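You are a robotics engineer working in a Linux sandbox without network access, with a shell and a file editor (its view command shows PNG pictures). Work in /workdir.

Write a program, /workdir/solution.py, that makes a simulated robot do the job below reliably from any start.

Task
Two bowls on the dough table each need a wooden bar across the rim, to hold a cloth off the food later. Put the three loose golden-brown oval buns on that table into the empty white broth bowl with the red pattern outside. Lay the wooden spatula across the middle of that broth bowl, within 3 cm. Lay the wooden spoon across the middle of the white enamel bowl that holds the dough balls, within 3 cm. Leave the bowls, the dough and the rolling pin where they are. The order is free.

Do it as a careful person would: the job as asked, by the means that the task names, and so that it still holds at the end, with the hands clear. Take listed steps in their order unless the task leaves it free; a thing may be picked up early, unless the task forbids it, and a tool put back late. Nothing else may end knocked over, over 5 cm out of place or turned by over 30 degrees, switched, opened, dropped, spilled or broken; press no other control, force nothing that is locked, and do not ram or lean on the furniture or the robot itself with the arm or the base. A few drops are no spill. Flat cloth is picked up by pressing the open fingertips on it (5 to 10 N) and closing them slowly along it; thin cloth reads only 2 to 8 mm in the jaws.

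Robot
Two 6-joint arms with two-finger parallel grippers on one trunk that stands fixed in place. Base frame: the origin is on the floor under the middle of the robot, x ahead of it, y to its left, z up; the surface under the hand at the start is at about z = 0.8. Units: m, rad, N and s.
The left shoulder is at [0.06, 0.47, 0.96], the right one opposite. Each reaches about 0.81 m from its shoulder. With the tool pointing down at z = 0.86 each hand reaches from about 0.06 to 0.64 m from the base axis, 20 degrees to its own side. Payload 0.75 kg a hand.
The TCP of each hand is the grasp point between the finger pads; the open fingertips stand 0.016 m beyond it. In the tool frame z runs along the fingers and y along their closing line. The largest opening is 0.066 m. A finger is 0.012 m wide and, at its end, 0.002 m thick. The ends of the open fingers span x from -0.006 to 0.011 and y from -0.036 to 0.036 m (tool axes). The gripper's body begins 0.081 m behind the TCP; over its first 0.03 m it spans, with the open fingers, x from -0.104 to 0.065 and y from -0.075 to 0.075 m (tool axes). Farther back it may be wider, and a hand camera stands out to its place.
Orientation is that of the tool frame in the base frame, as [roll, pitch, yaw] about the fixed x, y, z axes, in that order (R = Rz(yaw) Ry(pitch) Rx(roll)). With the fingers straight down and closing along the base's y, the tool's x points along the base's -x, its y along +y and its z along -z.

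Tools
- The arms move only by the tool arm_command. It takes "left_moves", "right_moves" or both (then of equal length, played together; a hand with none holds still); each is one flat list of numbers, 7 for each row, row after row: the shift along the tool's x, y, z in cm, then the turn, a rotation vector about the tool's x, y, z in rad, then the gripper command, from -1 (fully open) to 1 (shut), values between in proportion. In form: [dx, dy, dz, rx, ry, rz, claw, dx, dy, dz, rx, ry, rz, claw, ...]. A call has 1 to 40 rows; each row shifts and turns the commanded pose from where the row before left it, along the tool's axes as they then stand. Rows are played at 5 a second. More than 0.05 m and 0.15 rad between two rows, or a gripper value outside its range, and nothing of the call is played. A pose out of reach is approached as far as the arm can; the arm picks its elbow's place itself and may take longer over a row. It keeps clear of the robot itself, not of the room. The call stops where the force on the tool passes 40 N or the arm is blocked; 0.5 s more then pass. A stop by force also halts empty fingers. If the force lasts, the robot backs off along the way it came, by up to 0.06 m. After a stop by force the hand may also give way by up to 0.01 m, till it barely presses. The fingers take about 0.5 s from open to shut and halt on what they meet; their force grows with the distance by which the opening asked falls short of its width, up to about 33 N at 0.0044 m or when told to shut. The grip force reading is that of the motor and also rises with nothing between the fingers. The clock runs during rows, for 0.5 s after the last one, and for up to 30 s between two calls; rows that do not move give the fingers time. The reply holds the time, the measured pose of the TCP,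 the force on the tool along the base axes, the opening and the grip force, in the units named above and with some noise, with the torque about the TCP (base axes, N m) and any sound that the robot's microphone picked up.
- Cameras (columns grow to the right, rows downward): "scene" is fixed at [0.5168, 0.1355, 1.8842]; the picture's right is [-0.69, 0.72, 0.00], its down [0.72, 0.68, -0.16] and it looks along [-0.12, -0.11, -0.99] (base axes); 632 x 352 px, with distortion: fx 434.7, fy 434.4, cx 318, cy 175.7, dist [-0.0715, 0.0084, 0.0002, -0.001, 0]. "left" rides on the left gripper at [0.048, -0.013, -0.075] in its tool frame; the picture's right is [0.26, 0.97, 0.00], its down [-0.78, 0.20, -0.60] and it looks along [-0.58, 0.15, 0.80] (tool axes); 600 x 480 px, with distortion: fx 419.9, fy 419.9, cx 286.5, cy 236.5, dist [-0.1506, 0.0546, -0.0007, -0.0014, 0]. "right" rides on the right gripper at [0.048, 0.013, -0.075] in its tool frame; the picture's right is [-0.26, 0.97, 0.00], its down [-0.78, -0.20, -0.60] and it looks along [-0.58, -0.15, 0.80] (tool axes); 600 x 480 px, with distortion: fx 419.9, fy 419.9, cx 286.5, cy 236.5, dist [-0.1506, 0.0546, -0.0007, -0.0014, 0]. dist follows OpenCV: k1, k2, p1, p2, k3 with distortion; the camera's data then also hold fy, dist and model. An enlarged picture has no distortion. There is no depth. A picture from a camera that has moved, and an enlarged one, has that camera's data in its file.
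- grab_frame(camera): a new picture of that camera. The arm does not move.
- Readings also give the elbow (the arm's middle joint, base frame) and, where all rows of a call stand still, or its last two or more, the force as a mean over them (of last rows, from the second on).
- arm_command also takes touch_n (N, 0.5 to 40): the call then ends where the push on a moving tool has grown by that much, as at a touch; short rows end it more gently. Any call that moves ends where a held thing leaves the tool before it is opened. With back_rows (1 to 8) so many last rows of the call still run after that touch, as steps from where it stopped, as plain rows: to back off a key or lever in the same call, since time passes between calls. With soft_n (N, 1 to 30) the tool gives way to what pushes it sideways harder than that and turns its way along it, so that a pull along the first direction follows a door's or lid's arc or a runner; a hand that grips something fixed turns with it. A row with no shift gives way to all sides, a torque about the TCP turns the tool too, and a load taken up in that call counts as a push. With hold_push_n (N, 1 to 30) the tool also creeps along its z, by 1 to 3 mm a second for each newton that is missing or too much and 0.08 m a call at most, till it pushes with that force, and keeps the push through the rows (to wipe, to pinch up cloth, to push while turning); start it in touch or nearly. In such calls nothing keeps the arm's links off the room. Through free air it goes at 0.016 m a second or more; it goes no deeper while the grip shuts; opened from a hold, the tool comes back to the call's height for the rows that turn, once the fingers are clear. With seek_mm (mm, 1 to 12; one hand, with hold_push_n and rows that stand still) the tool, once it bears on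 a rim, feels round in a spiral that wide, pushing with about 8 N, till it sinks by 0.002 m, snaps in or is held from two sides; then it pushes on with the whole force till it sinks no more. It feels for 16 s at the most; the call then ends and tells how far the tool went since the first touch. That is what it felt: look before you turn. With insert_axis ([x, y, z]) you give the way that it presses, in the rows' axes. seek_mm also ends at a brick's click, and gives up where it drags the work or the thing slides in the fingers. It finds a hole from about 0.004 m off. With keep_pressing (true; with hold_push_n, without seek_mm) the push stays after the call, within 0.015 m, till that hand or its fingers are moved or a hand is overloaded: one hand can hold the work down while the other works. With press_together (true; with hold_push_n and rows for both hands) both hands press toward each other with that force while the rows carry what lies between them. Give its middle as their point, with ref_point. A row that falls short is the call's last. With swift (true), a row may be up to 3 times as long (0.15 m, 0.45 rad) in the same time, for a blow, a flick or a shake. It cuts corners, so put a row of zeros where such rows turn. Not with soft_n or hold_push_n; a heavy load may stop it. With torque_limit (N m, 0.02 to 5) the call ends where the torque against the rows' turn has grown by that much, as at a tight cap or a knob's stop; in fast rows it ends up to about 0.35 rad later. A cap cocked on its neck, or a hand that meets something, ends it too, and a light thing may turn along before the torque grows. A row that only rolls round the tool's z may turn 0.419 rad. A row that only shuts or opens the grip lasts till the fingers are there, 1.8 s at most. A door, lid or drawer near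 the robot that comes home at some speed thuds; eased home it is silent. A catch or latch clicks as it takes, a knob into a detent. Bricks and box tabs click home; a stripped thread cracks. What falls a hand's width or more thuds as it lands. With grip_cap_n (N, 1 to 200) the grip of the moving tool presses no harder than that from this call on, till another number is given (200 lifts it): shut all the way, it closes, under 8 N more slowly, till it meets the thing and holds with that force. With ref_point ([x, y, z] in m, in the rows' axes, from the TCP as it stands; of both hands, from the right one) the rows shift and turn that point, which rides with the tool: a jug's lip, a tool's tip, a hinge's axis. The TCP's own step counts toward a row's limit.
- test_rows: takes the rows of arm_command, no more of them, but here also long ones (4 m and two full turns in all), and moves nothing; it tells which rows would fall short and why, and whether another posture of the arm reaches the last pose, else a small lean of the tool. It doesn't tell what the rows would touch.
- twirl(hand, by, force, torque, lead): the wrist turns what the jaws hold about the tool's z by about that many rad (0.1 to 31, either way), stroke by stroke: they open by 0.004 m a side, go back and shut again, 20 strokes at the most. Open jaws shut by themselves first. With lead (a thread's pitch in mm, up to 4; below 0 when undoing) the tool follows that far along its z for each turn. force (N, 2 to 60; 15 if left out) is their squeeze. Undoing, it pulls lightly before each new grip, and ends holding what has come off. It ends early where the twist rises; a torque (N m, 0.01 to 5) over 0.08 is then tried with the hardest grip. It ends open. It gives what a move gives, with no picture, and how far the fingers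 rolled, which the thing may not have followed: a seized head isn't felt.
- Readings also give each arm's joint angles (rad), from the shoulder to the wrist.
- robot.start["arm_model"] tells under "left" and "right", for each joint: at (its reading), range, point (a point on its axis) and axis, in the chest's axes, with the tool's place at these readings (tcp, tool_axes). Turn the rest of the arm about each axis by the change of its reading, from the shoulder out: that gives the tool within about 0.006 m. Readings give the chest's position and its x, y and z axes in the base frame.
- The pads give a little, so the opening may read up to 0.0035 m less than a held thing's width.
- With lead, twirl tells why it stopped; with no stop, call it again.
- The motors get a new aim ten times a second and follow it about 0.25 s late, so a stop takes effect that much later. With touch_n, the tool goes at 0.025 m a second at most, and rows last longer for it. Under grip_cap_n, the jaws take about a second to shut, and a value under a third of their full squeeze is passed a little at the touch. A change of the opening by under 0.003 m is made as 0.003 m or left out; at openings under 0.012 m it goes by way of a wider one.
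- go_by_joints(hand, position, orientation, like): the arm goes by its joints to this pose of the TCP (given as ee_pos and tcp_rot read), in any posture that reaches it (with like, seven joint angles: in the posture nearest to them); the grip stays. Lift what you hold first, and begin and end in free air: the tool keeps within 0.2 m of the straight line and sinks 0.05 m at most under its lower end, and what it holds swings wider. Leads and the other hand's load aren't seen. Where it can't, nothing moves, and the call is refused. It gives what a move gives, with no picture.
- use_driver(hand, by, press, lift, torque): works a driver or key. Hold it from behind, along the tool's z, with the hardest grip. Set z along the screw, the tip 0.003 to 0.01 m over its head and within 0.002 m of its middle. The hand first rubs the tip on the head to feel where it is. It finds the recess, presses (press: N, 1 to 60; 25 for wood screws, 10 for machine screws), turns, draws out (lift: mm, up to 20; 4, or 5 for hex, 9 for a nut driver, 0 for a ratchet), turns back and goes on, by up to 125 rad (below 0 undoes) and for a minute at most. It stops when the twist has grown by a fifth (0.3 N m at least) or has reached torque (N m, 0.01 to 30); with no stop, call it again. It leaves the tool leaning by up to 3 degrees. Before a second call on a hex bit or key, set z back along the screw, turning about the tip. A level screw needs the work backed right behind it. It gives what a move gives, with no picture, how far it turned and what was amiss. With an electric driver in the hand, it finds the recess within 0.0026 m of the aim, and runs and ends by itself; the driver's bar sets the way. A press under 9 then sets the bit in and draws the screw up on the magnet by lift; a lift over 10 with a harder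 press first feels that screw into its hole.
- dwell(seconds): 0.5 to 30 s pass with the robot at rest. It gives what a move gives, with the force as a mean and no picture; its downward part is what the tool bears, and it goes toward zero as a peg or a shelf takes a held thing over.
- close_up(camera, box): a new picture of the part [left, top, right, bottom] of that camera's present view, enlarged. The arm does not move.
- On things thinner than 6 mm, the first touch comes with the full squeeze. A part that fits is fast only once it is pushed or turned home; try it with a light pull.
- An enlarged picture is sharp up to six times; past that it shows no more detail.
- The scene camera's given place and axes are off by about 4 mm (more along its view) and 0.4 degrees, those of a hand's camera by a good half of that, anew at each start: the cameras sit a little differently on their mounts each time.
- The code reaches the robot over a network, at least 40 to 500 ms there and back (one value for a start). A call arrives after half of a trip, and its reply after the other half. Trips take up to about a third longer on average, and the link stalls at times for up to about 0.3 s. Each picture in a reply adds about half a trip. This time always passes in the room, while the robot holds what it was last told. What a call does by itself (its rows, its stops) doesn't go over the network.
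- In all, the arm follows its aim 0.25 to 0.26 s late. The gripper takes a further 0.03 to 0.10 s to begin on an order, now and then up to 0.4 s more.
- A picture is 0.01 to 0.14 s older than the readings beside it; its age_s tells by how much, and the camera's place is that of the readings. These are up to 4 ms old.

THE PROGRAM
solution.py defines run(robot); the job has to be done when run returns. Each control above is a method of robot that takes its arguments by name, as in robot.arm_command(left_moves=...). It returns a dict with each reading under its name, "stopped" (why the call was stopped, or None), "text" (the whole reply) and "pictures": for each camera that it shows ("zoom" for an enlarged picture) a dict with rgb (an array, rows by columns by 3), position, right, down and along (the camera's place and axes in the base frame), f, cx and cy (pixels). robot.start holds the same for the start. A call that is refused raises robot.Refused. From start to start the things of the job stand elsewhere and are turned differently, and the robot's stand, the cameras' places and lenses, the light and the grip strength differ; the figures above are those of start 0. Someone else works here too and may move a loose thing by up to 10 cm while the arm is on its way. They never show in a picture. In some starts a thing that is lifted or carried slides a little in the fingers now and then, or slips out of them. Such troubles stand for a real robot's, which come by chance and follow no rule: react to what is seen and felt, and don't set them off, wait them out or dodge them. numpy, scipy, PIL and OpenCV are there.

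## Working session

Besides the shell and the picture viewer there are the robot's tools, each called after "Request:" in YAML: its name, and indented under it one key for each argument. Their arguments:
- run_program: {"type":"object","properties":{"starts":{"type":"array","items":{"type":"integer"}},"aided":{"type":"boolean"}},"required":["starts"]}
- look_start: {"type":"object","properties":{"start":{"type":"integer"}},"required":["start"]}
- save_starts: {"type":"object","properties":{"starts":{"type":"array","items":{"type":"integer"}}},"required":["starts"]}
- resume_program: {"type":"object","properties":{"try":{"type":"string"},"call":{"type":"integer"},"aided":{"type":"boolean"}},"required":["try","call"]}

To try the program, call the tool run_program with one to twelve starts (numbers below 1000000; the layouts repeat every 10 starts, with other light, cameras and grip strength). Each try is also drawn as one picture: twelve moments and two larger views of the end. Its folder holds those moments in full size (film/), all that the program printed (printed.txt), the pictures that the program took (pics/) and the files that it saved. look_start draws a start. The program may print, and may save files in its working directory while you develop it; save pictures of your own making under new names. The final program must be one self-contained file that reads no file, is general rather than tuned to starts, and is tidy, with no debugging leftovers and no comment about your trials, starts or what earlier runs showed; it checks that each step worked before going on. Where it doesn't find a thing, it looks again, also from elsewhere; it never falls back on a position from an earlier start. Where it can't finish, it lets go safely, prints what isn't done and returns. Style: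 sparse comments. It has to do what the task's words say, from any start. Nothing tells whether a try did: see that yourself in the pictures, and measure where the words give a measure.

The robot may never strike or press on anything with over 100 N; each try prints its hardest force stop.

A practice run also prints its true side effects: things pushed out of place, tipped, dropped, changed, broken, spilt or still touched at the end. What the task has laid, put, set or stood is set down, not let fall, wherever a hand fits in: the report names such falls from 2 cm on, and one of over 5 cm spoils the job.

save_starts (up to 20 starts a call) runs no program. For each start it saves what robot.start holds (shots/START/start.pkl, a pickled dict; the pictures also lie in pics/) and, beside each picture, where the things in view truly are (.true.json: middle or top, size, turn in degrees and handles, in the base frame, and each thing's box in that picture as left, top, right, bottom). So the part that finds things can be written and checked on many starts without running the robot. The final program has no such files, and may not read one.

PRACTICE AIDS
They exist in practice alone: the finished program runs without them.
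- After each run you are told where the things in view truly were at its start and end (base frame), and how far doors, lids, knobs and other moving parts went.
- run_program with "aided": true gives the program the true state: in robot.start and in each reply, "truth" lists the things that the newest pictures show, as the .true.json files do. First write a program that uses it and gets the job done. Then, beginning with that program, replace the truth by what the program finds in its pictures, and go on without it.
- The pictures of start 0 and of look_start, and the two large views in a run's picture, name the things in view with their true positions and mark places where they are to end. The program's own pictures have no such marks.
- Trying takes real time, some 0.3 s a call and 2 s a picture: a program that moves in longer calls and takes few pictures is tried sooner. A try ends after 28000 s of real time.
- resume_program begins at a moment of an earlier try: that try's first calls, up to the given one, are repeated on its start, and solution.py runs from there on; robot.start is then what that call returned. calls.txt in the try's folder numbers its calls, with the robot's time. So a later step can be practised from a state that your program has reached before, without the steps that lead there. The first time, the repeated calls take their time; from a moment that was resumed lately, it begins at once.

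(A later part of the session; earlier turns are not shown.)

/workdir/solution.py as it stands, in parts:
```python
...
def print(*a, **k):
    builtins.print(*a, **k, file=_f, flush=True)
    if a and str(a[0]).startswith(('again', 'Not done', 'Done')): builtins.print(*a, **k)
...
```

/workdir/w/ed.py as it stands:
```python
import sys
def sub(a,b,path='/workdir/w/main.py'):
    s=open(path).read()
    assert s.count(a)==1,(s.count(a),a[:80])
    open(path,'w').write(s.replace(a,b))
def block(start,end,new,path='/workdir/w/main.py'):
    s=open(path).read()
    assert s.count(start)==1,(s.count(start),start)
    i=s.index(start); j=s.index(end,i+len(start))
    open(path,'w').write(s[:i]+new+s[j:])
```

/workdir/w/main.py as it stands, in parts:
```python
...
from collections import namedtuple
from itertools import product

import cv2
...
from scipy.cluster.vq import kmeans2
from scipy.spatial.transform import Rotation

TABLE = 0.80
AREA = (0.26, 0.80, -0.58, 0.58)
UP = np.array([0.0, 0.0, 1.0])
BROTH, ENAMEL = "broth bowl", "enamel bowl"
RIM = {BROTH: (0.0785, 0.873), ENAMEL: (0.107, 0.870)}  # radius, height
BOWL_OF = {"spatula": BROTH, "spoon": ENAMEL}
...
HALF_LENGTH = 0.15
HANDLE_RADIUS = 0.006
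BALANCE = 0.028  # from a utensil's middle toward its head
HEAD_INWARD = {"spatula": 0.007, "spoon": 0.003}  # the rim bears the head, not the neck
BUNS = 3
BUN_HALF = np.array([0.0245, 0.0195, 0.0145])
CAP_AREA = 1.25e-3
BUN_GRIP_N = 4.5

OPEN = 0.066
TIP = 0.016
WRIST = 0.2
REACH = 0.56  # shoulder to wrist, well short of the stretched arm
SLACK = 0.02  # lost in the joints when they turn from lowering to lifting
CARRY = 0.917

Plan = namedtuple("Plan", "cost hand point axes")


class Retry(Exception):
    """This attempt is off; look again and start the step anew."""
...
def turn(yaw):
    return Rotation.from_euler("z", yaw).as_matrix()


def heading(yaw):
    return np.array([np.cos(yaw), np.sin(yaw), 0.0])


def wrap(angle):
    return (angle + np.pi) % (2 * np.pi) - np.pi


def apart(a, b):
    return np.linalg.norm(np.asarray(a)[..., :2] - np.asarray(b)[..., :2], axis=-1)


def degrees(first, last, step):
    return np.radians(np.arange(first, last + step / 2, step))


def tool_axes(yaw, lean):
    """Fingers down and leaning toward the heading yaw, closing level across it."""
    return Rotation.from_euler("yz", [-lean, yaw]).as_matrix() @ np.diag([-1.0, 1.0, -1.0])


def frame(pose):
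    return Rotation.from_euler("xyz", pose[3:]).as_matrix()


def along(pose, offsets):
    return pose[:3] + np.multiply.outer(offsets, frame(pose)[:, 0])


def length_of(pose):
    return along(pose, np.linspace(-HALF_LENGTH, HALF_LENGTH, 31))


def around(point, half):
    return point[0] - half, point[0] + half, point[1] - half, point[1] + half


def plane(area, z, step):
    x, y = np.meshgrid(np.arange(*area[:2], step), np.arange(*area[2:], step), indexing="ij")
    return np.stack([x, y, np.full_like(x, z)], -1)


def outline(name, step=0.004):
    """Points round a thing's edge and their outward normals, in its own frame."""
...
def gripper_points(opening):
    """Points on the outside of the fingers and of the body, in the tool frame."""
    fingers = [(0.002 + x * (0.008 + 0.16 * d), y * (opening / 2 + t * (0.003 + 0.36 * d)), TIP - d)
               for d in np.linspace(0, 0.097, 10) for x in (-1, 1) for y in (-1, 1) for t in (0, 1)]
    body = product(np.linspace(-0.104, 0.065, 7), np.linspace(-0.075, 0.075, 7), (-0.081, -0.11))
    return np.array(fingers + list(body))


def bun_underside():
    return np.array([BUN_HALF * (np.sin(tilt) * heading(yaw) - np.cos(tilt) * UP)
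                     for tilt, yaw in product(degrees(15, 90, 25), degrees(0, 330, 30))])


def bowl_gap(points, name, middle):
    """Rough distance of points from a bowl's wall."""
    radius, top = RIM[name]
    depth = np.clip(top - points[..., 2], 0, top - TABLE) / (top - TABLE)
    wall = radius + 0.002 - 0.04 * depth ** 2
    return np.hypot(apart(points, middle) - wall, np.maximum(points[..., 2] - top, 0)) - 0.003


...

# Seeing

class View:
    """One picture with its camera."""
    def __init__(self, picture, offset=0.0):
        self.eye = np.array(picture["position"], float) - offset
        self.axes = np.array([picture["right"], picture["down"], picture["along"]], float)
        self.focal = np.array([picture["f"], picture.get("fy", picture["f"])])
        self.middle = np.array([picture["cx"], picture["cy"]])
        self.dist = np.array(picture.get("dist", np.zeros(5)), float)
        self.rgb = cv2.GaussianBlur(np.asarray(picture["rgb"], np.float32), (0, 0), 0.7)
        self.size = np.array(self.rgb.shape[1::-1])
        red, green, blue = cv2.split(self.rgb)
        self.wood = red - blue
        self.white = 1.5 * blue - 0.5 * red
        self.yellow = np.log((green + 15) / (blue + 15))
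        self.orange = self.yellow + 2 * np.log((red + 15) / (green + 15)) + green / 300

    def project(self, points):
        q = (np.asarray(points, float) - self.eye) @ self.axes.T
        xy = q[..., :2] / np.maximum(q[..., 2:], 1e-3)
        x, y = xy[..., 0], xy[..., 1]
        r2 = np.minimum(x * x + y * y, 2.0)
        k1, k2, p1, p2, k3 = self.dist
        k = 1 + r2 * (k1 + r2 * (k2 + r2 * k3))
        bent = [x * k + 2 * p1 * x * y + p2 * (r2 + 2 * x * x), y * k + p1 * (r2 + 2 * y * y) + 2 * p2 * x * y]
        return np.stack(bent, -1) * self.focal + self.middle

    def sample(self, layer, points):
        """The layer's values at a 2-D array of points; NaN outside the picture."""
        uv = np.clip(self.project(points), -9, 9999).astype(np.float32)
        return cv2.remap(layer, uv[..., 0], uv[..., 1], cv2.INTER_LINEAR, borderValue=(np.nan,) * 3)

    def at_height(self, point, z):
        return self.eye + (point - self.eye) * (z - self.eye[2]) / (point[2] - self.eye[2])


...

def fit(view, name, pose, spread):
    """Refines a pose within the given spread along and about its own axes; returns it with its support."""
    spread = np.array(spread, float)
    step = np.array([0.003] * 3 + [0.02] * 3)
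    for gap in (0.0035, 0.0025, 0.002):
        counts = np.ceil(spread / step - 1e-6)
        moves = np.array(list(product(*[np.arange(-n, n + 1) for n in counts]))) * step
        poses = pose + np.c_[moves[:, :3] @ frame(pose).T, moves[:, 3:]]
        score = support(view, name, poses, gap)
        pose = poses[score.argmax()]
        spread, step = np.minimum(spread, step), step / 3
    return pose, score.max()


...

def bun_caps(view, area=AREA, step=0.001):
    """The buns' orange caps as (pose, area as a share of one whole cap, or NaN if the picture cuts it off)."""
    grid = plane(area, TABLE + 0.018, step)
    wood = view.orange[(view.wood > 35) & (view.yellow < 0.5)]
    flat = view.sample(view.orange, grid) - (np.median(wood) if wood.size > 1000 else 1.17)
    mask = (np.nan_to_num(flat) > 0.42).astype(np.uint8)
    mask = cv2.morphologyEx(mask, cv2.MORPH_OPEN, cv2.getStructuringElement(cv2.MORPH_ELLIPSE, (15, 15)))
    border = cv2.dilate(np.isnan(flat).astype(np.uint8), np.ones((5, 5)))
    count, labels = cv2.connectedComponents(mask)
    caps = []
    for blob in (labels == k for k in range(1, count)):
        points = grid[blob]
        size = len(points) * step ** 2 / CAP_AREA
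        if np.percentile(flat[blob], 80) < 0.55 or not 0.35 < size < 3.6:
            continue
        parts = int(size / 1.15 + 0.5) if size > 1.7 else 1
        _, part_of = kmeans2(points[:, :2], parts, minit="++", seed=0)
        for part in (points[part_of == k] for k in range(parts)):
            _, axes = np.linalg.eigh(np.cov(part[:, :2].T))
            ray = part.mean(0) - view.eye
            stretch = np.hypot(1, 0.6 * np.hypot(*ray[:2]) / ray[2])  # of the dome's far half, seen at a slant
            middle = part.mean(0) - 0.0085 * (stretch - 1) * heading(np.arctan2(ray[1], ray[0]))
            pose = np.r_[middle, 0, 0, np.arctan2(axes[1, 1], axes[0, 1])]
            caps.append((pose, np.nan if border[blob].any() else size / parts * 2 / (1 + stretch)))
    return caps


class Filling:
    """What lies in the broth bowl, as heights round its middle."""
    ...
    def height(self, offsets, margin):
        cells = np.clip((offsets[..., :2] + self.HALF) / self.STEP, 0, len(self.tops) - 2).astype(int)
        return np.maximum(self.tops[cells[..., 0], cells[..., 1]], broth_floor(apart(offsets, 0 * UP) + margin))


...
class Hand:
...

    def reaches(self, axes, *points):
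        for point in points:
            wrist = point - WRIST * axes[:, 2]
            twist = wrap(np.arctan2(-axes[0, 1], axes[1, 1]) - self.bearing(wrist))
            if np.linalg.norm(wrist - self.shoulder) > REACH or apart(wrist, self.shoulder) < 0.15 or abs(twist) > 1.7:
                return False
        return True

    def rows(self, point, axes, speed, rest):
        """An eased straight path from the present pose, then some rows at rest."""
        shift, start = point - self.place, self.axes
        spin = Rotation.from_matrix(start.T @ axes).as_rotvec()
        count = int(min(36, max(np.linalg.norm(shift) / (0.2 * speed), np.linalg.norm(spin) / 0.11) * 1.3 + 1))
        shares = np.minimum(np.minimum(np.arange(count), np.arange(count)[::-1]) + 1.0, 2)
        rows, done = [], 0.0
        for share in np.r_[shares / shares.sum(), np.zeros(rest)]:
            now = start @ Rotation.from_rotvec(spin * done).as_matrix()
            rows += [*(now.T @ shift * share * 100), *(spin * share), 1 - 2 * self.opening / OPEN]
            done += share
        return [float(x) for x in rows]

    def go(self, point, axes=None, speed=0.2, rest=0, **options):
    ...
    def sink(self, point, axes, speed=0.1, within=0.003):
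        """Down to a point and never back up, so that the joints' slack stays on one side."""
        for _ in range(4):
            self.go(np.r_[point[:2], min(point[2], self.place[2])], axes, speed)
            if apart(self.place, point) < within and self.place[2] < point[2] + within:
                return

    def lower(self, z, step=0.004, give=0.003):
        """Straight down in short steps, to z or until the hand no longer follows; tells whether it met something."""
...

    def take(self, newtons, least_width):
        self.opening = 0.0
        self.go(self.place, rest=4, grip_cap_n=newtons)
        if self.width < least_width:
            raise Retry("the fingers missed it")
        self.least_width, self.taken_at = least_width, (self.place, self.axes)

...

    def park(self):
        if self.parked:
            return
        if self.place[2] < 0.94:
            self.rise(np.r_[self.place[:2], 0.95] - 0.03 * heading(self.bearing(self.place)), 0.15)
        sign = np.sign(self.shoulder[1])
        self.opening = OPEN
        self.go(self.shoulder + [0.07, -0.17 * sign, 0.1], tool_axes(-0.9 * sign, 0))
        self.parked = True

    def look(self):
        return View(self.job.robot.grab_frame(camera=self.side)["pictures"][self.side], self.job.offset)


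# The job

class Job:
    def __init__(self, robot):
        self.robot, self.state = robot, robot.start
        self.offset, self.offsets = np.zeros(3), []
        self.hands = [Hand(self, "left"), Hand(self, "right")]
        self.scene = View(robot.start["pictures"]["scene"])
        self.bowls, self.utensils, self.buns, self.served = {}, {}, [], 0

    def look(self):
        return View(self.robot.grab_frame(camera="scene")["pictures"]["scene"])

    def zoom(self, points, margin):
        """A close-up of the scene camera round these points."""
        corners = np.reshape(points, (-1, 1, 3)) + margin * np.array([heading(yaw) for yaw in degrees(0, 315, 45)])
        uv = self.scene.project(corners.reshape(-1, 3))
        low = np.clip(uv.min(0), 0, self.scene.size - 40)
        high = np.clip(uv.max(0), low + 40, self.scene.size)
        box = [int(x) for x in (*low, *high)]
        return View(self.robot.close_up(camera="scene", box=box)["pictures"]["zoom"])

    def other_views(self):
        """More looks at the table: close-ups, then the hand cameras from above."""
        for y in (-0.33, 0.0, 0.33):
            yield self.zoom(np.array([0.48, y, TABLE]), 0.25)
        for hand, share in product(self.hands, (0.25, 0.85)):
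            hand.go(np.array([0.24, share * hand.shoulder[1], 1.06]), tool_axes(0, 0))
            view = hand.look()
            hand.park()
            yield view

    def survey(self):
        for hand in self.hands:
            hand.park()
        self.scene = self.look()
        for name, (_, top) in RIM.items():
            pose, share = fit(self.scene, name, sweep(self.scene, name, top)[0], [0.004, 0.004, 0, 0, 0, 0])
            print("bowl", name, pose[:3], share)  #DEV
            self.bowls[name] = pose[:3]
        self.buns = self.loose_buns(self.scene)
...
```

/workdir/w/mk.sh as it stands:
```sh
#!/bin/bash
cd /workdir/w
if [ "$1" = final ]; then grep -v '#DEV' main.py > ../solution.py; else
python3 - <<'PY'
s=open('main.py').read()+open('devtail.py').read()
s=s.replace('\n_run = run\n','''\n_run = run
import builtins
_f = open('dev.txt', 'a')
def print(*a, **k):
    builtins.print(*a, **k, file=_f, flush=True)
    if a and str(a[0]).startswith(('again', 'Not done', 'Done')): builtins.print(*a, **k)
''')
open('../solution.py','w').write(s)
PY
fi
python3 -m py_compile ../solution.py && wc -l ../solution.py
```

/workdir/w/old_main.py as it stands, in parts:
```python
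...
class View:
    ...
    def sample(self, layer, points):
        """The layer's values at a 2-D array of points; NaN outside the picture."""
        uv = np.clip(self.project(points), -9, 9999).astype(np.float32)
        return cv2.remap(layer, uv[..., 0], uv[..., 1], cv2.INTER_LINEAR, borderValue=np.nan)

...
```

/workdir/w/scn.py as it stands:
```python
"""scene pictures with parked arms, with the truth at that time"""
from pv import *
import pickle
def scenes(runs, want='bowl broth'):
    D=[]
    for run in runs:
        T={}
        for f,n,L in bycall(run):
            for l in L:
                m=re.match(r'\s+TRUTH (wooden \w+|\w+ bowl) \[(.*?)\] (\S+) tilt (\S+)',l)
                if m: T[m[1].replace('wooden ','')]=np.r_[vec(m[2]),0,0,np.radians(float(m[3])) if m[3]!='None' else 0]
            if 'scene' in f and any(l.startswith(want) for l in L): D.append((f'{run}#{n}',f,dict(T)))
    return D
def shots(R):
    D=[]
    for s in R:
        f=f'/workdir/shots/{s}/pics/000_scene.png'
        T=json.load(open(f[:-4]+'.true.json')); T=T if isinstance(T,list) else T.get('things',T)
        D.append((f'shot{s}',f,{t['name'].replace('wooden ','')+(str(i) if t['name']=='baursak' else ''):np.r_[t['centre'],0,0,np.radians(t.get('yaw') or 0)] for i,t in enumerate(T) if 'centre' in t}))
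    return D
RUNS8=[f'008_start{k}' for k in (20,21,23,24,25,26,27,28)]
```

```bash
cd /workdir/w; cp main.py main_v8.py; cat > e1.py <<'E'
from ed import *
sub("from itertools import product\n","from itertools import chain, product\n")
sub("from scipy.spatial.transform","from scipy.spatial.distance import cdist\nfrom scipy.spatial.transform")
sub('''REACH = 0.56  # shoulder to wrist, well short of the stretched arm
''','''EASY_REACH, FULL_REACH = 0.555, 0.59  # shoulder to wrist
''')
sub('''BUN_GRIP_N = 4.5
''','''BUN_GRIP_N = 4.5
CONTENTS = 0.835  # about the top of what lies in a bowl
''')
sub('''Plan = namedtuple("Plan", "cost hand point axes")
''','''Plan = namedtuple("Plan", "cost hand point axes")
BarPlan = namedtuple("BarPlan", "cost hand axes goal")
''')
sub('''def frame(pose):''','''def level(point, yaw=0.0):
    return np.r_[point[:3], 0, 0, yaw]


def frame(pose):''')
sub('''# Seeing
''','''def rest_on(ground, offsets):
    """The height at the middle and the slope of a bar that lies on this ground profile."""
    head, tail = offsets > BALANCE, offsets < BALANCE
    slopes = (ground[head] - ground[tail, None]) / (offsets[head] - offsets[tail, None])
    heights = ground[tail, None] + slopes * (BALANCE - offsets[tail, None])
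    slope = slopes.flat[heights.argmax()]
    return heights.max() - slope * BALANCE + HANDLE_RADIUS, np.clip(slope, -0.7, 0.7)


def cheapest(plans):
    return min((plan for plan in plans if np.isfinite(plan.cost)), key=lambda plan: plan.cost, default=None)


# Seeing
''')
block('''        self.rgb = cv2.GaussianBlur''','''    def project(''','''        red, green, blue = cv2.split(cv2.GaussianBlur(np.asarray(picture["rgb"], np.float32), (0, 0), 0.7))
        self.size = np.array(red.shape[::-1])
        self.dark = np.float32((red < 120) & (red - blue < 30))
        self.white = (1.5 * blue - 0.5 * red) / 50
        self.tan = (green - blue) / 10
        self.yellow = np.log((green + 15) / (blue + 15))
        orange = self.yellow + 2 * np.log((red + 15) / (green + 15)) + green / 300
        wood = orange[(red - blue > 35) & (self.yellow < 0.5)]
        self.orange = orange - (np.median(wood) if wood.size > 1000 else 1.17)

    def layer_of(self, name):
        return self.white if name in RIM else self.tan

''')
sub('''borderValue=(np.nan,) * 3)''','''borderValue=np.nan)''')
block('''    def at_height(''','''def fit(''','''    def at_height(self, points, z):
        return self.eye + (points - self.eye) * (z - self.eye[2]) / (points[..., 2:] - self.eye[2])


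def sweep(view, name, z, area=AREA, count=1, step=0.003):
    """The likeliest level poses of a thing's outline in the area, at height z."""
    points, normals = outline(name)
    margin = int(np.abs(points).max() / step) + 4
    grid = plane(np.add(area, np.array([-1, 1, -1, 1]) * margin * step), z, step)
    flat = cv2.GaussianBlur(view.sample(view.layer_of(name), grid), (5, 5), 0.8)
    fall = -np.nan_to_num(np.stack(np.gradient(flat), -1))
    fall /= np.linalg.norm(fall, axis=-1, keepdims=True) + 0.25
    inner = grid[margin:-margin, margin:-margin]
    peaks = []
    for yaw in [0.0] if name in RIM else degrees(0, 357.5, 2.5):
        cells = np.round(points @ turn(yaw).T / step).astype(int)[:, :2]
        low = cells.min(0)
        stencil = np.zeros((*(cells.max(0) + 1 - low), 2), np.float32)
        np.add.at(stencil, tuple((cells - low).T), (normals @ turn(yaw).T)[:, :2])
        score = cv2.matchTemplate(fall, stencil, cv2.TM_CCORR)[margin + low[0]:, margin + low[1]:]
        score = score[:inner.shape[0], :inner.shape[1]].copy()
        for _ in range(count):
            _, top, _, (col, row) = cv2.minMaxLoc(score)
            peaks.append((top, level(inner[row, col], yaw)))
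            cv2.circle(score, (col, row), 25, -1e3, -1)
    poses = []
    for _, pose in sorted(peaks, key=lambda peak: -peak[0]):
        if all(apart(pose, other) > 0.06 for other in poses):
            poses.append(pose)
    return poses[:count]


def support(view, name, poses, gap):
    """For each pose, the share of the thing's outline that edges bear out; what the arm hides counts a little."""
    points, normals = outline(name)
    turns = Rotation.from_euler("xyz", poses[:, 3:]).as_matrix().transpose(0, 2, 1)
    inner, outer = ((points + side * gap * normals) @ turns + poses[:, None, :3] for side in (-1, 1))
    edge = np.tanh(view.sample(view.layer_of(name), inner) - view.sample(view.layer_of(name), outer))
    return np.where(view.sample(view.dark, inner) > 0.5, 0.3, np.nan_to_num(edge)).mean(1)


''')
block('''def fit(''','''def bun_caps(''','''def fit(view, name, pose, length, width, yaw=0.0):
    """Refines a pose by up to so much along it, across it and round; returns it with its support."""
    spread, step = np.array([length, width, yaw]), np.array([0.003, 0.003, 0.02])
    for gap in (0.0035, 0.0025, 0.002):
        moves = np.array(list(product(*[np.arange(-n, n + 1) for n in np.ceil(spread / step - 1e-6)]))) * step
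        poses = pose + np.c_[moves[:, :2] @ frame(pose).T[:2], 0 * moves[:, :2], moves[:, 2]]
        score = support(view, name, poses, gap)
        pose = poses[score.argmax()]
        spread, step = np.minimum(spread, step), step / 3
    return pose, score.max()


def bowl_in(view, name, area=AREA):
    return fit(view, name, sweep(view, name, RIM[name][1], area)[0], 0.004, 0.004)


def handle_near(view, guess, pose, step=0.0005):
    """A handle's two edges near a point: the point moved onto its axis, and how clear they are."""
    across = np.arange(-0.06, 0.06, step)
    best = (guess, 0.0)
    for skew in degrees(-12, 12, 1):
        way, side, _ = (turn(skew) @ frame(pose)).T
        strip = guess + np.linspace(-0.035, 0.035, 29)[:, None, None] * way + across[:, None] * side
        shade = view.sample(view.yellow, strip)
        rise = np.nan_to_num(np.tanh((shade[:, 4:] - shade[:, :-4]) / 0.25)).mean(0)
        for cells in range(14, 36):
            pair = np.sqrt(np.maximum(rise[:-cells], 0) * np.maximum(-rise[cells:], 0))
            if pair.max() > best[1]:
                best = (guess + (across[pair.argmax() + 2] + cells * step / 2) * side, pair.max())
    return best


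''')
sub('''    wood = view.orange[(view.wood > 35) & (view.yellow < 0.5)]
    flat = view.sample(view.orange, grid) - (np.median(wood) if wood.size > 1000 else 1.17)
''','''    flat = view.sample(view.orange, grid)
''')
sub('''np.r_[middle, 0, 0, np.arctan2(axes[1, 1], axes[0, 1])]''','''level(middle, np.arctan2(axes[1, 1], axes[0, 1]))''')
block('''    def reaches(''','''    def rows(''','''    def strain(self, axes, *points):
        """The cost of stretching to these points; infinite where the arm can't."""
        wrists = np.array(points) - WRIST * axes[:, 2]
        stretch = np.linalg.norm(wrists - self.shoulder, axis=1).max()
        twist = max(abs(wrap(np.arctan2(-axes[0, 1], axes[1, 1]) - self.bearing(wrist))) for wrist in wrists)
        if stretch > FULL_REACH or twist > 1.7 or apart(wrists, self.shoulder).min() < 0.15:
            return np.inf
        return 50 * max(stretch - EASY_REACH, 0)

''')
block('''    def take(''','''    def park(''','''    def take(self, newtons, least_width, most_width):
        self.opening = 0.0
        self.go(self.place, rest=4, grip_cap_n=newtons)
        if not least_width < self.width < most_width:
            raise Retry("the fingers missed it")
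        self.least_width, self.taken_at = least_width, (self.place, self.axes)

    def lift(self, z):
        way = self.axes[:, 2]
        self.rise(self.place + way * (z - self.place[2]) / way[2])

    def release(self, extra):
        self.taken_at = None
        self.opening = min(OPEN, self.width + extra)
        self.go(self.place, rest=2)
        self.rise(self.place + 0.07 * UP)

    def set_down(self, point, axes):
        self.rise(np.r_[self.place[:2], max(CARRY, self.place[2])])
        self.go(np.r_[point[:2], CARRY], axes, 0.12)
        self.sink(point + 0.02 * UP, axes)
        self.lower(point[2], 0.003, 0.002)
        self.release(0.02)

''')
s=open('main.py').read()
s=s[:s.index('# The job')]+'''# The job

class Job:
    def __init__(self, robot):
        self.robot, self.state = robot, robot.start
        self.offset, self.offsets = np.zeros(3), []
        self.hands = [Hand(self, "left"), Hand(self, "right")]
        self.scene = View(robot.start["pictures"]["scene"])
        self.bowls, self.utensils = {}, {}
        self.buns, self.bun_places, self.served = [], [], 0

    def zoom(self, points, margin):
        """A close-up of the scene camera round these points."""
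        corners = np.reshape(points, (-1, 1, 3)) + margin * np.array([heading(yaw) for yaw in degrees(0, 315, 45)])
        uv = self.scene.project(corners.reshape(-1, 3))
        low = np.clip(uv.min(0), 0, self.scene.size - 40)
        high = np.clip(uv.max(0), low + 40, self.scene.size)
        box = [int(x) for x in (*low, *high)]
        return View(self.robot.close_up(camera="scene", box=box)["pictures"]["zoom"])

    def other_views(self):
        """More looks at the table: close-ups, then the hand cameras from above."""
        for y in (-0.33, 0.0, 0.33):
            yield self.zoom(np.array([0.48, y, TABLE]), 0.28)
        for hand, share in product(self.hands, (0.25, 0.85)):
            hand.go(np.array([0.24, share * hand.shoulder[1], 1.06]), tool_axes(0, 0))
            view = hand.look()
            hand.park()
            yield view

    def survey(self):
        for hand in self.hands:
            hand.park()
        self.scene = View(self.robot.grab_frame(camera="scene")["pictures"]["scene"])
        for name in RIM:
            self.bowls[name] = self.find_bowl(name)
        self.buns = self.loose_buns(self.scene)
        print("buns", *[bun[[0, 1, 5]] for bun in self.buns])  #DEV

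    def find_bowl(self, name):
        for view in chain([self.scene], self.other_views()):
            pose, share = bowl_in(view, name)
            print("bowl", name, pose[:3], share)  #DEV
            if share > 0.5:
                return pose[:3]
        raise Retry(f"the {name} is not in sight")

    def check_bowl(self, view, name):
        """Makes sure, by what the arm leaves visible of its rim, that the bowl still stands where it did."""
        old, old_share = fit(view, name, level(self.bowls[name]), 0.004, 0.004)
        pose, share = bowl_in(view, name, around(old, 0.12))
        print("bowl check", pose[:3], share, "old", old[:3], old_share)  #DEV
        if apart(pose, old) > 0.01 and share > old_share + 0.15:
            raise Retry(f"the {name} has been moved")

    def clearance(self, point, axes, opening):
        """The least gap between the gripper and the things round it, bar the one between its fingers."""
        points = point + gripper_points(opening) @ axes.T
        gaps = [bowl_gap(points, name, middle).min() for name, middle in self.bowls.items()]
        loose = [(bun[None, :3], BUN_HALF[0]) for bun in self.buns]
        loose += [(length_of(pose), HANDLE_RADIUS) for pose in self.utensils.values()]
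        gaps += [cdist(points, spine).min() - radius for spine, radius in loose if apart(spine, point).min() > 0.016]
        return min(gaps)

    # Buns

    def loose_buns(self, view, area=AREA):
        radius, top = RIM[BROTH]
        return [pose for pose, _ in bun_caps(view, area) if apart(pose, self.bowls[BROTH]) > 0.06
                and apart(view.at_height(pose[:3], top), self.bowls[BROTH]) > radius]

    def plan_bun_grasp(self, hand, bun):
        plans = []
        for yaw, lean in product(degrees(-180, 172.5, 7.5), degrees(0, 35, 5)):
            axes = tool_axes(yaw, lean)
            point = np.r_[bun[:2], TABLE + BUN_HALF[2]] - 0.006 * axes[:, 2]
            cost = hand.strain(axes, point, point - 0.13 * axes[:, 2])
            if np.isfinite(cost):
                cost += np.sin(yaw - bun[5]) ** 2 + 2 * lean + 0.15 * abs(wrap(yaw - hand.bearing(bun)))
                cost += 150 * max(0.018 - self.clearance(point, axes, OPEN), 0)
                plans.append(Plan(cost, hand, point, axes))
        return cheapest(plans)

    def sight_bun(self, hand, guess, slack):
        """The bun's middle from the hand camera; its apparent size gives the distance."""
        view = hand.look()
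        caps = bun_caps(view, around(guess, 0.08), 0.0005)
        if not caps:
            raise Retry("the bun is not where it was")
        pose, size = min(caps, key=lambda cap: apart(cap[0], guess))
        middle = view.eye + (pose[:3] - view.eye) / np.sqrt(np.nan_to_num(size, nan=1.0))
        print("sight bun", middle, size, np.degrees(pose[5]), "guess", guess, "offset", self.offset)  #DEV
        if apart(middle, guess) > slack:
            raise Retry("the bun has been moved")
        return np.r_[middle[:2], guess[2]]

    def pick_bun(self, plan, bun):
        """Takes the bun; returns how far from its place in the scene the hand met it."""
        hand, axes, way = plan.hand, plan.axes, plan.axes[:, 2]
        print("bun plan", bun, hand.side, plan.cost, np.degrees([np.arctan2(-axes[0, 1], axes[1, 1]), np.arccos(-way[2])]))  #DEV
        middle = np.r_[bun[:2], TABLE + BUN_HALF[2]]
        hand.opening = OPEN
        hand.go(middle - 0.13 * way + 0.02 * axes[:, 0] + 0.02 * UP, axes)
        hand.sink(middle - 0.085 * way + 0.02 * axes[:, 0], axes, within=0.008)
        middle = self.sight_bun(hand, middle, 0.045)
        hand.sink(middle - 0.045 * way + 0.005 * axes[:, 0], axes, within=0.004)
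        middle = self.sight_bun(hand, middle, 0.014)
        point = middle - 0.006 * way - 0.002 * axes[:, 0]
        hand.sink(point + 0.012 * UP, axes, 0.06)
        hand.lower(point[2], 0.006)
        hand.take(BUN_GRIP_N, 0.022, 0.056)
        hand.lift(CARRY)
        return self.offset + np.r_[middle[:2] - bun[:2], 0]

    def carry_bun(self, hand, point, axes):
        """Level to over the point, round the bowl of dough rather than over it."""
        point, dough = np.r_[point[:2], CARRY], self.bowls[ENAMEL]
        path = np.linspace(hand.place, point, 21)
        near = path[apart(path, dough).argmin()]
        gap = apart(near, dough)
        if gap < 0.145 and min(apart(near, hand.place), apart(near, point)) > 0.04:
            hand.go(near + np.r_[near[:2] - dough[:2], 0] * (0.155 / gap - 1), speed=0.12)
        hand.go(point, axes, 0.12)

    def plan_serving(self, hand, filling):
        """The pose that sets the held bun lowest in the broth bowl and leaves room for the rest."""
        bowl = np.r_[self.bowls[BROTH][:2], 0]
        bearing = hand.bearing(bowl)
        spots = plane(around(0 * UP, 0.032), 0.0, 0.004).reshape(-1, 3)
        room = 0.5 * np.minimum(apart(spots, 0 * UP), 0.02) if filling.count < BUNS - 1 else 0.0
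        plans = []
        for twist, lean in product(degrees(-75, 75, 15), degrees(0, 35, 5)):
            axes = tool_axes(bearing + twist, lean)
            back = -0.006 * axes[:, 2]
            load = bun_underside() @ turn(bearing + twist).T
            gripper = gripper_points(hand.width + 0.01) @ axes.T + back
            z = np.maximum((filling.height(spots[:, None] + load, 0.0) - load[:, 2]).max(1),
                           (filling.height(spots[:, None] + gripper, 0.005) - gripper[:, 2]).max(1))
            costs = 100 * (z - room) + lean + 0.2 * abs(twist)
            for k in np.argsort(costs)[:20]:
                point = bowl + spots[k] + z[k] * UP + back
                plans.append(Plan(costs[k] + hand.strain(axes, point, np.r_[point[:2], CARRY]), hand, point, axes))
        return cheapest(plans)

    def serve_bun(self, hand, filling):
        plan = self.plan_serving(hand, filling)
        if not plan:
            raise Retry("the broth bowl is out of reach")
        print("serve plan", plan.point - self.bowls[BROTH], np.degrees(np.arccos(-plan.axes[2, 2])), "cover", filling.cover)  #DEV
        top, z = RIM[BROTH][1], plan.point[2]
        self.carry_bun(hand, plan.point, plan.axes)
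        hand.sink(np.r_[plan.point[:2], top + 0.028], plan.axes, within=0.004)
        self.check_bowl(self.zoom(self.bowls[BROTH], 0.2), BROTH)
        if hand.lower(top + 0.004, 0.008, 0.005):
            self.offsets.clear()
            raise Retry("something is in the way over the broth bowl")
        if not hand.lower(z + 0.02, 0.004, 0.002):
            hand.lower(z - 0.003, 0.003, 0.0017)
        print("lowered", None, hand.place - plan.point)  #DEV
        hand.release(0.01)
        self.served += 1

    def pass_bun(self, giver, taker, bun):
        """Moves a bun toward where others lay, to a spot that both hands reach."""
        spots = [bun + share * (place - bun) + level([0.015, 0, 0])
                 for place, share in product(self.bun_places, (0.4, 0.6, 0.8, 1.0))]
        pairs = [[self.plan_bun_grasp(hand, spot) for hand in (giver, taker)] for spot in spots
                 if all(apart(spot, other) > 0.06 for other in self.buns)]
        pick = self.plan_bun_grasp(giver, bun)
        put = cheapest(give._replace(cost=give.cost + take.cost) for give, take in pairs if give and take)
        if not (pick and put):
            raise Retry("the bun is out of reach")
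        point = put.point + self.pick_bun(pick, bun) - self.offset
        self.carry_bun(giver, point, put.axes)
        giver.set_down(point, put.axes)

    def bun_step(self):
        """Serves one more bun; true when all are in the bowl."""
        filling = Filling(self.zoom(self.bowls[BROTH], 0.1), self.bowls[BROTH])
        print("filling", filling.cover)  #DEV
        if filling.count < BUNS and not self.buns:
            self.buns = next(filter(None, map(self.loose_buns, self.other_views())), [])
        if sum([filling.count == BUNS, self.served >= BUNS, not self.buns]) >= 2:
            return True
        if not self.buns:
            raise Retry("a bun is not in sight")
        self.bun_places = self.bun_places or self.buns
        hand, other = sorted(self.hands, key=lambda hand: apart(hand.shoulder, self.bowls[BROTH]))
        bun = min(self.buns, key=lambda pose: apart(pose, hand.shoulder))
        closer = self.loose_buns(self.zoom(bun[:3], 0.1), around(bun, 0.06))
        bun = min(closer, key=lambda pose: apart(pose, bun), default=bun)
        plan = self.plan_bun_grasp(hand, bun)
        if not plan:
            self.pass_bun(other, hand, bun)
            return False
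        offset = self.pick_bun(plan, bun)
        if np.linalg.norm(offset) < 0.032:
            self.offsets.append(offset)
            self.offset = np.median(self.offsets, axis=0)
        self.serve_bun(hand, filling)
        return False

    # Utensils

    def settle(self, view, pose):
        """The pose, as seen, put onto what bears it: the table, a bowl or both."""
        offsets = np.linspace(-HALF_LENGTH, HALF_LENGTH, 101)
        ground = np.full_like(offsets, TABLE)
        for name, (radius, top) in RIM.items():
            line = view.at_height(along(pose, offsets), top + HANDLE_RADIUS)
            inward = radius - apart(line, self.bowls[name])
            if inward.max() > 0.005 and np.median(view.sample(view.yellow, line[None, inward > 0.003])) > 0.25:
                ground[inward > 0] = CONTENTS
                ground[abs(inward) < 0.002] = top
        z, slope = rest_on(ground, offsets)
        return np.r_[view.at_height(pose[:3], z), 0, -np.arcsin(slope), pose[5]]

    def fit_utensil(self, view, name, guess):
        pose, share = fit(view, name, guess, 0.015, 0.006, 0.04)
        for _ in range(2):
            pose, share = fit(view, name, self.settle(view, pose), 0.015, 0.006, 0.02)
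        return pose, share

    def find_utensil(self, name):
        for view in chain([self.scene], self.other_views()):
            for guess in sweep(view, name, TABLE + 0.03, count=4):
                closer = self.zoom(length_of(guess), 0.05) if view is self.scene else view
                fits = {kind: self.fit_utensil(closer, kind, guess) for kind in BOWL_OF}
                print("find", name, guess[[0, 1, 2, 5]], {k: (f[0][[0, 1, 2, 4, 5]], round(float(f[1]), 2)) for k, f in fits.items()})  #DEV
                pose, share = fits[name]
                if share > 0.6 and share == max(share for _, share in fits.values()):
                    self.utensils[name] = pose
                    return pose
        raise Retry(f"the {name} is not in sight")

    def plan_bar(self, name, pose):
        """The grasp on the handle, and the pose across the bowl to which it can bring the utensil."""
        bowl, grasp = self.bowls[BOWL_OF[name]], along(pose, BALANCE)
        goals = []
        for yaw in degrees(-180, 175, 5):
            goal = level(bowl - HEAD_INWARD[name] * heading(yaw) + HANDLE_RADIUS * UP, yaw)
            gaps = [apart(length_of(goal), middle).min() - RIM[other][0]
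                    for other, middle in self.bowls.items() if other != BOWL_OF[name]]
            gaps += [apart(length_of(goal)[:, None], length_of(other)).min()
                     for kind, other in self.utensils.items() if kind != name]
            goals.append((goal, 0.3 * abs(wrap(yaw - pose[5])) + 30 * max(0.06 - min(gaps), 0)))
        plans = []
        for hand, flip, lean in product(self.hands, (np.pi, 0.0), degrees(-20, 40, 2.5)):
            grip = tool_axes(flip, lean)
            axes = frame(pose) @ grip
            point = grasp - 0.011 * axes[:, 2]
            cost = hand.strain(axes, point, point + 0.03 * UP, point - 0.13 * axes[:, 2])
            if np.isfinite(cost) and -axes[2, 2] > 0.7:
                cost += abs(lean) + 150 * max(0.012 - self.clearance(point, axes, 0.045), 0)
                for goal, goal_cost in goals:
                    lay_axes = frame(goal) @ grip
                    strain = hand.strain(lay_axes, along(goal, BALANCE) + 0.04 * UP - 0.011 * lay_axes[:, 2])
                    plans.append(BarPlan(cost + goal_cost + strain, hand, axes, goal))
        return cheapest(plans)

    def sight_handle(self, hand, guess, pose, slack):
        middle, clear = handle_near(hand.look(), guess, pose)
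        print("sight handle", middle, clear, "guess", guess, "offset", self.offset)  #DEV
        if clear < 0.22 or apart(middle, guess) > slack:
            raise Retry("the handle is not where it was")
        return middle

    def pick_utensil(self, plan, pose):
        """Takes the utensil; returns the way from its balance point to the TCP."""
        hand, axes, way, grasp = plan.hand, plan.axes, plan.axes[:, 2], along(pose, BALANCE)
        print("bar plan", hand.side, plan.cost, np.degrees([np.arccos(-way[2]), plan.goal[5]]))  #DEV
        hand.opening = 0.045
        hand.go(grasp - 0.13 * way + 0.03 * UP, axes)
        hand.sink(grasp - 0.08 * way, axes, within=0.008)
        grasp = self.sight_handle(hand, grasp, pose, 0.05)
        hand.sink(grasp - 0.045 * way, axes, within=0.004)
        grasp = self.sight_handle(hand, grasp, pose, 0.012)
        point = grasp - 0.011 * way - 0.003 * axes[:, 0]
        hand.sink(point + 0.012 * UP, axes, 0.06)
        hand.lower(point[2] - 0.007)
        print("lowered", None, hand.place - point)  #DEV
        hand.take(200, 0.004, 0.02)
        held = hand.place - grasp
        hand.lift(CARRY + 0.015)
        return held

    def lay(self, name, plan, pose, held):
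        hand, bowl = plan.hand, BOWL_OF[name]
        spin = frame(plan.goal) @ frame(pose).T
        axes, point = spin @ plan.axes, along(plan.goal, BALANCE) + spin @ held
        hand.go(np.r_[point[:2], CARRY + 0.015], axes, 0.12)
        hand.sink(point + 0.028 * UP, axes, within=0.004)
        view = self.zoom(self.bowls[bowl], 0.24)
        self.check_bowl(view, bowl)
        expected = plan.goal + level(hand.place - point)
        near, near_share = fit(view, name, expected, 0.015, 0.024, 0.12)
        far, far_share = fit(view, name, expected, 0.09, 0.024, 0.12)
        print("held", name, "expected", expected[[0, 1, 2, 5]], "near", near[[0, 1, 5]], near_share, "far", far[[0, 1, 5]], far_share)  #DEV
        seen, share = (far, far_share) if far_share > near_share + 0.08 else (near, near_share)
        if share > 0.45:
            point = point + (expected - seen)[:3]
        hand.look()  #DEV
        hand.sink(point + 0.022 * UP, axes, 0.06)
        met = (  #DEV
        hand.lower(point[2] - 0.012, 0.003)
        )  #DEV
        print("lowered", met, hand.place - point)  #DEV
        hand.release(0.028)

    def utensil_step(self, name):
        """Lays the utensil unless it lies right already; true if it does."""
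        pose = self.find_utensil(name)
        bowl = self.bowls[BOWL_OF[name]]
        if pose[2] > bowl[2] and apart(pose, bowl) < 0.022:
            return True
        plan = self.plan_bar(name, pose)
        if not plan:
            raise Retry(f"the {name} is out of reach")
        self.lay(name, plan, pose, self.pick_utensil(plan, pose))
        return False

    # The whole

    def let_go(self):
        for hand in self.hands:
            if hand.taken_at:
                hand.set_down(*hand.taken_at)
            elif hand.opening == 0:
                hand.release(0.03)

    def repeat(self, times, step, *arguments):
        """Runs a step, each time with empty hands and a fresh look, until it reports success."""
        for _ in range(times):
            try:
                self.let_go()
                self.survey()
                if step(*arguments):
                    return True
            except (Retry, self.robot.Refused) as why:
                print("again:", why)
        return False

    def work(self):
        self.repeat(1, lambda: [self.find_utensil(name) for name in BOWL_OF])
        done = {"buns": self.repeat(12, self.bun_step)}
        for name in 2 * list(BOWL_OF):
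            done[name] = self.repeat(4, self.utensil_step, name)
        self.repeat(3, lambda: True)
        left = [name for name in done if not done[name]]
        print("Not done: " + ", ".join(left) if left else "Done.")


def run(robot):
    Job(robot).work()
'''
open('main.py','w').write(s)
E
python3 e1.py && ./mk.sh
cat > t18.py <<'E'
from scn import *
import warnings,time; warnings.simplefilter('ignore')
from multiprocessing import Pool
cv2.setNumThreads(1)
def one(d):
    tag,f,T=d; v=M.View(load(f)); o=tag+' '
    for n in('spatula','spoon'):
        P=M.sweep(v,n,0.83,count=6)
        r=[i for i,q in enumerate(P) if M.apart(v.at_height(q[:3],T[n][2]),T[n])<0.035 and abs(M.wrap(q[5]-T[n][5]))<0.1]; o+=str(r[0]) if r else '-'
    for n in M.RIM:
        p,s=M.bowl_in(v,n); o+=f' {M.apart(p,T[n])*1000:.0f}/{s:.2f}'
    o+=f' b{len(M.bun_caps(v))}'
    return o
D=[]
for r in RUNS8: S=scenes([r]); D+=[S[1],S[-1]]
D+=shots(range(100,120))
with Pool(2) as p: print(*p.map(one,D),sep='; ')
E
time python3 t18.py
```

```text
829 ../solution.py
008_start20#45 00 8/0.88 8/0.91 b3; 008_start20#206 10 8/0.83 8/0.83 b2; 008_start21#47 00 7/0.83 8/0.92 b3; 008_start21#242 10 7/0.74 8/0.84 b2; 008_start23#49 00 11/0.86 9/0.91 b3; 008_start23#236 10 11/0.81 9/0.90 b2; 008_start24#46 00 10/0.82 10/0.89 b3; 008_start24#204 20 11/0.76 10/0.81 b2; 008_start25#47 00 12/0.88 11/0.93 b3; 008_start25#206 10 12/0.83 11/0.85 b2; 008_start26#47 00 8/0.91 8/0.96 b3; 008_start26#217 20 7/0.85 8/0.88 b3; 008_start27#47 00 6/0.91 5/0.96 b2; 008_start27#199 10 6/0.90 5/0.88 b1; 008_start28#49 00 10/0.95 12/0.96 b3; 008_start28#198 10 10/0.86 12/0.88 b2; shot100 10 1/0.96 3/0.98 b3; shot101 00 5/0.91 7/0.96 b3; shot102 30 13/0.90 12/0.92 b3; shot103 10 7/0.88 7/0.93 b3; shot104 10 4/0.92 4/0.93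 b3; shot105 00 4/0.90 5/0.93 b3; shot106 00 4/0.93 5/0.97 b3; shot107 -0 4/0.89 4/0.92 b3; shot108 00 8/0.95 8/0.96 b3; shot109 00 7/0.95 7/0.97 b3; shot110 00 3/0.92 4/0.94 b3; shot111 00 8/0.82 8/0.94 b3; shot112 00 5/0.93 6/0.97 b3; shot113 00 2/0.93 1/0.97 b3; shot114 00 7/0.94 7/0.97 b3; shot115 10 12/0.87 10/0.94 b3; shot116 10 1/0.88 2/0.93 b3; shot117 10 10/0.91 10/0.95 b3; shot118 00 12/0.93 12/0.94 b3; shot119 10 8/0.94 9/0.97 b3
real	0m57.318s
user	1m42.113s
sys	0m1.115s
```

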